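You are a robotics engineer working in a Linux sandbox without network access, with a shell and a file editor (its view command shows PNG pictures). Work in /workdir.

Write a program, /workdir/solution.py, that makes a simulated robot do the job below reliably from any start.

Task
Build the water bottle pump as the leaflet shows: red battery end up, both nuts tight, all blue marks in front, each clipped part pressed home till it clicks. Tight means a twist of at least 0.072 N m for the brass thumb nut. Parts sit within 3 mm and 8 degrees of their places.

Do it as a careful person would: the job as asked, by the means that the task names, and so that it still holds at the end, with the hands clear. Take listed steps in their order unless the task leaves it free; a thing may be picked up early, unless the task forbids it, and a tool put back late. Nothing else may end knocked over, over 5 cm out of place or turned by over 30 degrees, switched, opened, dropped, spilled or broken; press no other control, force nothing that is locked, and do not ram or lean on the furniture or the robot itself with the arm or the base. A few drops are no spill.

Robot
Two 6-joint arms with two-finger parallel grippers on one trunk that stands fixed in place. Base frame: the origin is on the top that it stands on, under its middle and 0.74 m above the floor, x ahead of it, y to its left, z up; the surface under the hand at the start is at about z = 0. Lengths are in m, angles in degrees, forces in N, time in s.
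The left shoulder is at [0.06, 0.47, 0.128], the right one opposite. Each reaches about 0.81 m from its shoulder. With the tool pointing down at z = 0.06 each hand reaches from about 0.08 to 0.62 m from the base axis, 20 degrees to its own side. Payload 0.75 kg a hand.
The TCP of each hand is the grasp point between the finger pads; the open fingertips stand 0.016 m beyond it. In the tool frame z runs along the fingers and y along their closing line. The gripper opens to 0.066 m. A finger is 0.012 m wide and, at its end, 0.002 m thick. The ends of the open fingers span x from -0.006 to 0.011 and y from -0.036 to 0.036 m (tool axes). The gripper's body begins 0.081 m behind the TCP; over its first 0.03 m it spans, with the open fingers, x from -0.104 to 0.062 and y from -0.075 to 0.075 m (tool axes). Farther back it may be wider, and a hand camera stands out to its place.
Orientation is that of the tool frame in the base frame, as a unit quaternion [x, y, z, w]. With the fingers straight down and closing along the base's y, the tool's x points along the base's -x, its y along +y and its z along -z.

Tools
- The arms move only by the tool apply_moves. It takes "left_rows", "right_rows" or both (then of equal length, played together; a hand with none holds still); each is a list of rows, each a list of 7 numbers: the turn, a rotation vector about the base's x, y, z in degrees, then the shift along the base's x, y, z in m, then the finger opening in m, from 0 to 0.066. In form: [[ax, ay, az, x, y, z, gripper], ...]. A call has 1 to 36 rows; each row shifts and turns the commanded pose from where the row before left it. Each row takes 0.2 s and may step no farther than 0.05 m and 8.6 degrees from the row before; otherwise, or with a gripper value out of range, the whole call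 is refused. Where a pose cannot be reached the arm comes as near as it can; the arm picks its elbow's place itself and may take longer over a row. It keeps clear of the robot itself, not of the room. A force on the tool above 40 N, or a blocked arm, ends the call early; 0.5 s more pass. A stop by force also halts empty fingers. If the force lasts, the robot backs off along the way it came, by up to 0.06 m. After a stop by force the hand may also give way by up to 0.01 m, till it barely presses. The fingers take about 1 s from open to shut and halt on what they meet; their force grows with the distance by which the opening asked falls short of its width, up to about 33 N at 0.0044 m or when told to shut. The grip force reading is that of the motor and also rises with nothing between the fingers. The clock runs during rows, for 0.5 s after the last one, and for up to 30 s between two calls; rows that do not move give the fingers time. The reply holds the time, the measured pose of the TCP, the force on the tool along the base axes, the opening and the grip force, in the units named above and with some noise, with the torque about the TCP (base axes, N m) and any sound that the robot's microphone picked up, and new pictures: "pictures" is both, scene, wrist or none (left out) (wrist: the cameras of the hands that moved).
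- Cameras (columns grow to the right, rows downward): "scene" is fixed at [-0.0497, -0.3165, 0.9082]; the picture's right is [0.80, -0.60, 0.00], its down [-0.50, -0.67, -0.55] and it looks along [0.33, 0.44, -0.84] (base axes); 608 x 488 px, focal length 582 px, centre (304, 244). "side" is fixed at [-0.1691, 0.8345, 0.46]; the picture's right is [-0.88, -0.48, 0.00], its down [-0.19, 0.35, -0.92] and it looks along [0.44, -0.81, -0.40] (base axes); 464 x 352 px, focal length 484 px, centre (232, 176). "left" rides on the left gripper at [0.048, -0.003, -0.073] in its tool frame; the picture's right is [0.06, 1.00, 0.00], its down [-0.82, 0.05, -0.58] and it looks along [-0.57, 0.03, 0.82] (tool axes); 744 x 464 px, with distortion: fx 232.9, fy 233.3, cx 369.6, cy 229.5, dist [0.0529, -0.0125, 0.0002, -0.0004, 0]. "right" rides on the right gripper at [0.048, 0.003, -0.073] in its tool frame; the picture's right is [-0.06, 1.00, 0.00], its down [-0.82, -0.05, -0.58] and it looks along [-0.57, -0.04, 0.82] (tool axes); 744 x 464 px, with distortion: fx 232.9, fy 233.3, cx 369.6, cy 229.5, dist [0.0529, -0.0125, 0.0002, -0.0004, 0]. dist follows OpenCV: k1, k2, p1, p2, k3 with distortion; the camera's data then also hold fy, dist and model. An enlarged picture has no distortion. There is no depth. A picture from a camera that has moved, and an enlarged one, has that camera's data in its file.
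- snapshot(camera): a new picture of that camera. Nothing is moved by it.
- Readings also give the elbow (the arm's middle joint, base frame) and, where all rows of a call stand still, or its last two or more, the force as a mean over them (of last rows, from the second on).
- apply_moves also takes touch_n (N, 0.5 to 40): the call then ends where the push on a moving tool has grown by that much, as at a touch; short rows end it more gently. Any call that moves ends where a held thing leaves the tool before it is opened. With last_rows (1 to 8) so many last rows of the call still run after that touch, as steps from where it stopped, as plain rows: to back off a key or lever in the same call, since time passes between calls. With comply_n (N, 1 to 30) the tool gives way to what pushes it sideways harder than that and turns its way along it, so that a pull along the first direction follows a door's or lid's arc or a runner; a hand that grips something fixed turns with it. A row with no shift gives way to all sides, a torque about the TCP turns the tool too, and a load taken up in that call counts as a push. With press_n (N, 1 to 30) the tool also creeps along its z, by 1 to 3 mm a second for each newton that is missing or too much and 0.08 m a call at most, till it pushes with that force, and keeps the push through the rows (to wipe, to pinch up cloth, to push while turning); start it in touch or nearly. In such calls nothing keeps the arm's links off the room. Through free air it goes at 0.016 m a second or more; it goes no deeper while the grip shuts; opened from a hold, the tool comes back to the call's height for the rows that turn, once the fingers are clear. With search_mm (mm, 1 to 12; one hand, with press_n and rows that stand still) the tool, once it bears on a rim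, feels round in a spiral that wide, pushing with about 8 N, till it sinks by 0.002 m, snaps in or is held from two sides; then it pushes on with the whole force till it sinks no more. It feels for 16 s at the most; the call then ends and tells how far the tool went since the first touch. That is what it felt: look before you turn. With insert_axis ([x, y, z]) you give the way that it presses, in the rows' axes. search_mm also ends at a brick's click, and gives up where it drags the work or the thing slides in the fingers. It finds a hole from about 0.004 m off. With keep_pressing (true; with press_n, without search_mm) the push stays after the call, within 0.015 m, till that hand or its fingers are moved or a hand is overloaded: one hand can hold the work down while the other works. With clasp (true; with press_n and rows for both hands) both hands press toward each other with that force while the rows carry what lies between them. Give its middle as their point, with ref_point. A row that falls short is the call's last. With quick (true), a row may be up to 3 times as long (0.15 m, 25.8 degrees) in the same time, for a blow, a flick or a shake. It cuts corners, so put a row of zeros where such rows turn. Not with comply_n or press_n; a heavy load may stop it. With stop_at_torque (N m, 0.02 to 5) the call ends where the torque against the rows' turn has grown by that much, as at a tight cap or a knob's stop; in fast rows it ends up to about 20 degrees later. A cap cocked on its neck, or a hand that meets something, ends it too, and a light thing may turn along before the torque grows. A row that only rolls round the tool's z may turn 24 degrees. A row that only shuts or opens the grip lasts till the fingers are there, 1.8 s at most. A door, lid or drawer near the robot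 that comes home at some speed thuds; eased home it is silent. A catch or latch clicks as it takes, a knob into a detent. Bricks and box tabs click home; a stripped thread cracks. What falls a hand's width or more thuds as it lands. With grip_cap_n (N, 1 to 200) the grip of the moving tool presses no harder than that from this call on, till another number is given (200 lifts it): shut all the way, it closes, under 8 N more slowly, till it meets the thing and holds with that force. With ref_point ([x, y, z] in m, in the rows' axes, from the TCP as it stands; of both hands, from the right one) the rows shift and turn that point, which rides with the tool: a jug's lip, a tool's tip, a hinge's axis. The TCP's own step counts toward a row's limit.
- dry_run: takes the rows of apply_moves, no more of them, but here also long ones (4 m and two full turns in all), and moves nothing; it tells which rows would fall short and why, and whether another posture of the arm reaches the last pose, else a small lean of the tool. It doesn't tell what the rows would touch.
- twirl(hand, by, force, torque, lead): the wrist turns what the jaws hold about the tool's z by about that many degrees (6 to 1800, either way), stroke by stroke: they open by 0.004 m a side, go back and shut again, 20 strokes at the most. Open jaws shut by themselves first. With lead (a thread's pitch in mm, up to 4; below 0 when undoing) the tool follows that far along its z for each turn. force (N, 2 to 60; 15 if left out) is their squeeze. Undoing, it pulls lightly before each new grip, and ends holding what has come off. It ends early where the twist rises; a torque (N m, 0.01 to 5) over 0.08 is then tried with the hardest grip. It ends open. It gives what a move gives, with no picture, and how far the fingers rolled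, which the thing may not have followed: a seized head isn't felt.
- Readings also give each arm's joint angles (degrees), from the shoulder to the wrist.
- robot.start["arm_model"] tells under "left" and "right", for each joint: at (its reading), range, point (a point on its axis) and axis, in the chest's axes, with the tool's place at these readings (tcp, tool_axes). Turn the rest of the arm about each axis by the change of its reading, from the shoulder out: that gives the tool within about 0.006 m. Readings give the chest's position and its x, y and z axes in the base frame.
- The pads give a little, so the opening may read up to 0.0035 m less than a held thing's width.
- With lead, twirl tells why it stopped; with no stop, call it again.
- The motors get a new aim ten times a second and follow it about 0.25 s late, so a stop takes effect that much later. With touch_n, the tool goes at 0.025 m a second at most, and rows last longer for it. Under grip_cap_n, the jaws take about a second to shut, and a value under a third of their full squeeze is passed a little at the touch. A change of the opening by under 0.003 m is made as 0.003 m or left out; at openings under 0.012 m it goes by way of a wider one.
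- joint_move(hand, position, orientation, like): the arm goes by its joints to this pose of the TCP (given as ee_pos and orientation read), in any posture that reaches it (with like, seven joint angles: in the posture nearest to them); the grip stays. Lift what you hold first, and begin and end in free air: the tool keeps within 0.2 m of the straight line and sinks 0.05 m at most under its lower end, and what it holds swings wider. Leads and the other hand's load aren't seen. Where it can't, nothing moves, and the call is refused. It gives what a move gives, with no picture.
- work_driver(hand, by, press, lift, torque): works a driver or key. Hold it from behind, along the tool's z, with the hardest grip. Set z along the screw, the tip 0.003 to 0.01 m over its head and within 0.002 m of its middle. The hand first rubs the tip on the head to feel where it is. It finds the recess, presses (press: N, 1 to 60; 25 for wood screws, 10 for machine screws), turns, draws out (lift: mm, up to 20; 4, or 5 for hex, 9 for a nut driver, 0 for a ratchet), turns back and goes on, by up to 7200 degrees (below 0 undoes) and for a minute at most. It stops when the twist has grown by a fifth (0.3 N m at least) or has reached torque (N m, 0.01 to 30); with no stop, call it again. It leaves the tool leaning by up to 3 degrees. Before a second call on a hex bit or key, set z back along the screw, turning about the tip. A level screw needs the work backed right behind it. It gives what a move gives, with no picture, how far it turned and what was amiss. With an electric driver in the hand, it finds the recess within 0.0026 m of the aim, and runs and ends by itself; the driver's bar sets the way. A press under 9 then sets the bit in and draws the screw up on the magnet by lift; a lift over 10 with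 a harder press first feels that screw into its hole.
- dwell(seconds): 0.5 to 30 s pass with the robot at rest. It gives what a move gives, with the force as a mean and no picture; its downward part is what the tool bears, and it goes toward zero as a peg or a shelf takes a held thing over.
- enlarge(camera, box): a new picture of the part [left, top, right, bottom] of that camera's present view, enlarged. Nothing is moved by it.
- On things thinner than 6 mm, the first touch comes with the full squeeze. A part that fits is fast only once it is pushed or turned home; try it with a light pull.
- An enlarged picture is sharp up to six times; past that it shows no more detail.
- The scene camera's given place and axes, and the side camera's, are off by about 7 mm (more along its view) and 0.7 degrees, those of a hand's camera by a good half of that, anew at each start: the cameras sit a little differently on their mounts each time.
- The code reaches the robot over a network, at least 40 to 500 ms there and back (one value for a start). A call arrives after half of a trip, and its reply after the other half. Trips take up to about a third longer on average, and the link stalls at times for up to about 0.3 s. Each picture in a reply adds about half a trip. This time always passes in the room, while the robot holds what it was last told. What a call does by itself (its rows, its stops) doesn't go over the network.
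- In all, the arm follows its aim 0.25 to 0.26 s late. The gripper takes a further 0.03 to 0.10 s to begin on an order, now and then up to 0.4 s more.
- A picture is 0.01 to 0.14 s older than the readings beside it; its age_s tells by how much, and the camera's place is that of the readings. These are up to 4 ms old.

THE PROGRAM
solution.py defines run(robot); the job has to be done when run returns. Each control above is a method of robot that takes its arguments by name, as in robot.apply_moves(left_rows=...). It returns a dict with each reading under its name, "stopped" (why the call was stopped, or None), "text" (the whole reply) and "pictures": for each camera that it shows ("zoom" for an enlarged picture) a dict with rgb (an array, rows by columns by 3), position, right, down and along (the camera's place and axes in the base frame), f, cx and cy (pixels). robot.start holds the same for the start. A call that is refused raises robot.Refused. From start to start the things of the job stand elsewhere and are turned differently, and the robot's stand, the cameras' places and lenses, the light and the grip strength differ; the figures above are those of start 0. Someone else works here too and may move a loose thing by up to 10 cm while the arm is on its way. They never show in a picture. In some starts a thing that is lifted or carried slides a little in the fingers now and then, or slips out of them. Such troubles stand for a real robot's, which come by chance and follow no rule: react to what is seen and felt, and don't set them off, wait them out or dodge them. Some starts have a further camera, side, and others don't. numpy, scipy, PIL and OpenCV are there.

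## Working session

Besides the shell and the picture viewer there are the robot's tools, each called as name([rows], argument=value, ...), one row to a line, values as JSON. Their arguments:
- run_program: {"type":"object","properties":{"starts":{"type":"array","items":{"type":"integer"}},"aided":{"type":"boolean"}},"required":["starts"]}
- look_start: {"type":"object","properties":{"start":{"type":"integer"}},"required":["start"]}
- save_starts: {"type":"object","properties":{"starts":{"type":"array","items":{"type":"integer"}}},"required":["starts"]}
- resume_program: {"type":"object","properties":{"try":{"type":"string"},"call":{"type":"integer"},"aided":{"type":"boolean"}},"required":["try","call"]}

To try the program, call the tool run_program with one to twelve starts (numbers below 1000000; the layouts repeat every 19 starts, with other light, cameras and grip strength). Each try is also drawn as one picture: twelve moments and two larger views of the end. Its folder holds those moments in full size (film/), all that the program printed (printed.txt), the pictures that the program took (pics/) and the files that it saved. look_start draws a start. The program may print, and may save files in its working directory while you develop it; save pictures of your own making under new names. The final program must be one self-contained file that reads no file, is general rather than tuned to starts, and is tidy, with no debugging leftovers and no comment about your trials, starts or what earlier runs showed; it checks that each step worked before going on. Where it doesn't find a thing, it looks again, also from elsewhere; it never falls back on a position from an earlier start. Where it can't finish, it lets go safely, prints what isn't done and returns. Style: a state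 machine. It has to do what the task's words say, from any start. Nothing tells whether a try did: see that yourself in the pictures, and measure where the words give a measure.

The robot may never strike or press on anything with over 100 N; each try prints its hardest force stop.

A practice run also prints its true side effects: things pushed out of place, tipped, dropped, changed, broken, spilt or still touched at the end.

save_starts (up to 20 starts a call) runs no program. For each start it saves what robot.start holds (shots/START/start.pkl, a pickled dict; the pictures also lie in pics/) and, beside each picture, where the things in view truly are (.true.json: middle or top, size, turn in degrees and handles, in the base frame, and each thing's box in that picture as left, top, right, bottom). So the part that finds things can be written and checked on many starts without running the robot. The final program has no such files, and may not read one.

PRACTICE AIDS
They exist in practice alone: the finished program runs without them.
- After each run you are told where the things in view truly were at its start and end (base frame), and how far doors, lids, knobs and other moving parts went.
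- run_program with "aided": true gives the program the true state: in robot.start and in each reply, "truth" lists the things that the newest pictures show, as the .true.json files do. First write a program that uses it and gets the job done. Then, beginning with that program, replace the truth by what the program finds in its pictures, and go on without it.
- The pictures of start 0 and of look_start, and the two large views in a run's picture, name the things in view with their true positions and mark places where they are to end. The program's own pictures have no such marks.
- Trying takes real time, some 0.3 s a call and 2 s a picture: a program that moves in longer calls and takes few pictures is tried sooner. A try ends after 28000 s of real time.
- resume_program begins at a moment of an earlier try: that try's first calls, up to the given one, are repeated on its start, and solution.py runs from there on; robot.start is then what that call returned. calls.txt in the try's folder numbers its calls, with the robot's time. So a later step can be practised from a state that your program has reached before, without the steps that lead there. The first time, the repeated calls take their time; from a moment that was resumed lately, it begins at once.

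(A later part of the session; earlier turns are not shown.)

View /workdir/v/a.png

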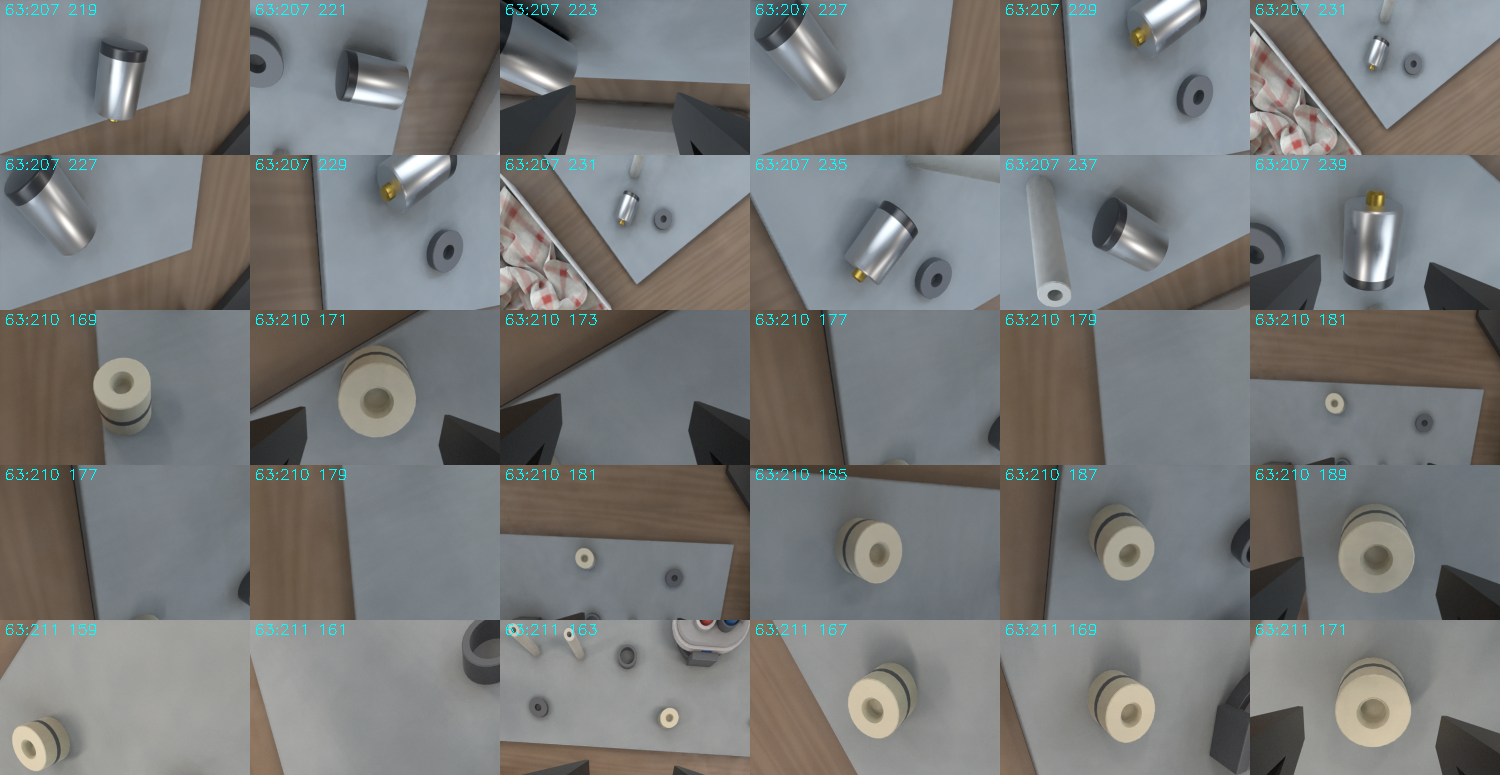

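View /workdir/v/b.png

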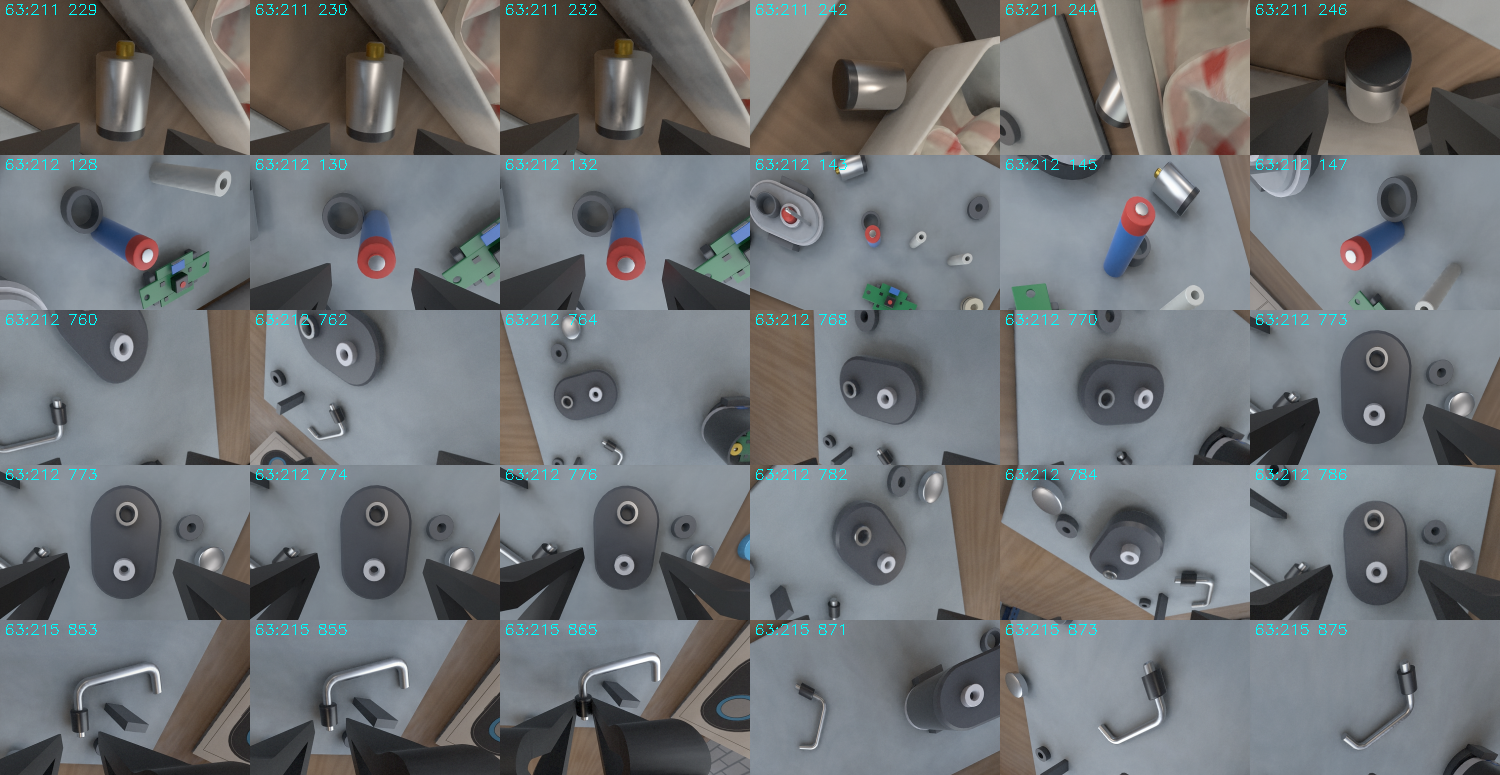

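View /workdir/v/c.png

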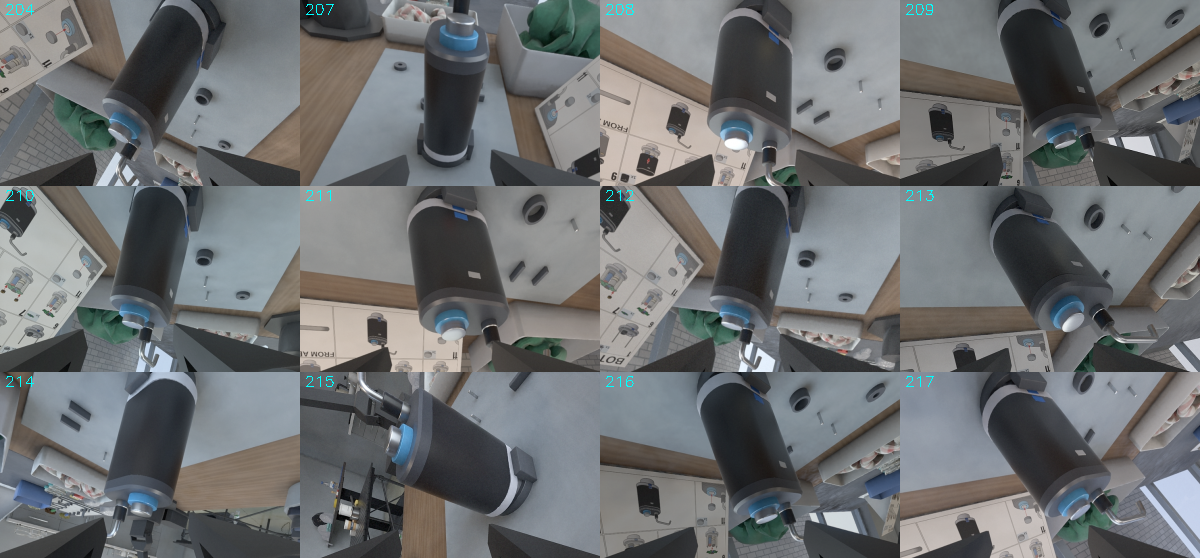

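```bash
cd /workdir && md5sum solution.py final_solution.py runs/063_start217/solution.py && grep -n "open(\|pickle\|import \|print(\|TODO\|debug\|truth" solution.py; grep -n "#" solution.py | grep -v -- "-----" | cut -c1-150; sed -n '/def getting_ready/,/def locating/p' solution.py; sed -n 228,241p runs/063_start211/calls.txt; sed -n 131,142p runs/063_start212/calls.txt
```

```text
411a5e9a1af58de5b1745b3db0bdb393  solution.py
411a5e9a1af58de5b1745b3db0bdb393  final_solution.py
411a5e9a1af58de5b1745b3db0bdb393  runs/063_start217/solution.py
12:import itertools
13:from dataclasses import dataclass, replace
14:from functools import lru_cache
16:import cv2
17:import numpy as np
18:from scipy.spatial import ConvexHull
19:from scipy.spatial.transform import Rotation
2457:                print(f"The {part.name} was not heard to click.")
2459:            print(f"Not finished ({self.trouble}). Not fitted:",
27:# Geometry: poses are 4 x 4 matrices, twists are [turn, shift]
161:# Shapes: they give the edges to look for and the distances to keep
381:# The kit's parts, in mm, each upright as it sits in the pump with its front toward -x
534:# The leaflet's steps: each part and its seat in the base's frame.
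557:# Vision: shapes are fitted to the edges in pictures
579:# Each paint's ranges of lightness, saturation and hue, on a log scale and compared with the board.
849:# Arms: calibration of joints and camera, and moves that allow for sag and friction
1014:        # The robot rounds each row; what that takes off is carried over to the next.
1156:# The work cell: what is in the way, and how the hands get about and look
1161:# The leaflet and the bins beside the board, with room to spare.
1357:# Finding loose parts
1360:# The cues in the order of search, each with the size of its spots.
1526:# An elbow bent farther than this brings the hand close to its own upper arm.
1660:            # A weak fit will do where it bears out an earlier sighting.
1692:# Planning: which hand takes a part how, and where it has to be put down on the way
1746:    # The cost of a new grasp, and how often a hand offers its part to the other before it puts the part down instead.
1751:        # A shell whose mark has not been seen has to be put down and looked at on the way.
1944:# Handling: taking parts up and putting them down
1947:# By their odds: how far a part may have turned (degrees) and moved (mm) in the fingers, and how far (mm) it is sought.
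1949:# The other hand's view is trusted less on a nut, which the fingers mostly hide, and not on the shell's heading.
2010:        # The closing fingers centre the part and square it up; the rest of the hand's offset stays.
2101:# Fitting: putting a part into its seat, clipping it in or screwing it down
2218:        # The stem has some play in the fingers, which a roll past the mark takes up.
2286:# The job as a state machine: each state does its work and returns the next state
2289:# What the numerics raise where a picture shows nothing that can be fitted.
    def getting_ready(self):
        """The board is sought anew till a hand's camera has seen it too."""
        for arm in self.arms:
            arm.bend_elbow()
        if not any(arm.calibration.sightings for arm in self.arms):
            picture = self.robot.snapshot(camera="scene")["pictures"]["scene"]
            T = board_guesses(View(picture, camera_pose(picture)))[0].T
            self.lay_out(pose(rot(EZ * rotvec(T)[2]), [*T[:2, 3], BOARD_TOP]))
        for arm in self.arms[::-1]:
            self.park(self.other(arm))
            self.calibrate(arm)
        return self.surveying

    def surveying(self):
        self.survey()
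        self.last_seen = self.frame[:3, 3]
        return self.locating

    def locating(self):
228 454.3 s apply_moves
229 454.5 s enlarge
230 454.8 s enlarge
231 456.2 s apply_moves
232 456.4 s enlarge
233 457.8 s apply_moves
234 459.1 s apply_moves
235 460.4 s apply_moves
236 461.5 s apply_moves
237 462.8 s dwell
238 464.5 s apply_moves
239 465.7 s dwell
240 466.7 s joint_move
241 470.6 s apply_moves
131 251.2 s apply_moves
132 251.2 s enlarge
133 252.5 s apply_moves
134 253.8 s apply_moves
135 255.0 s apply_moves
136 256.0 s apply_moves
137 257.2 s apply_moves
138 258.5 s apply_moves
139 259.6 s dwell
140 261.7 s dwell
141 262.5 s joint_move
142 265.9 s apply_moves
```

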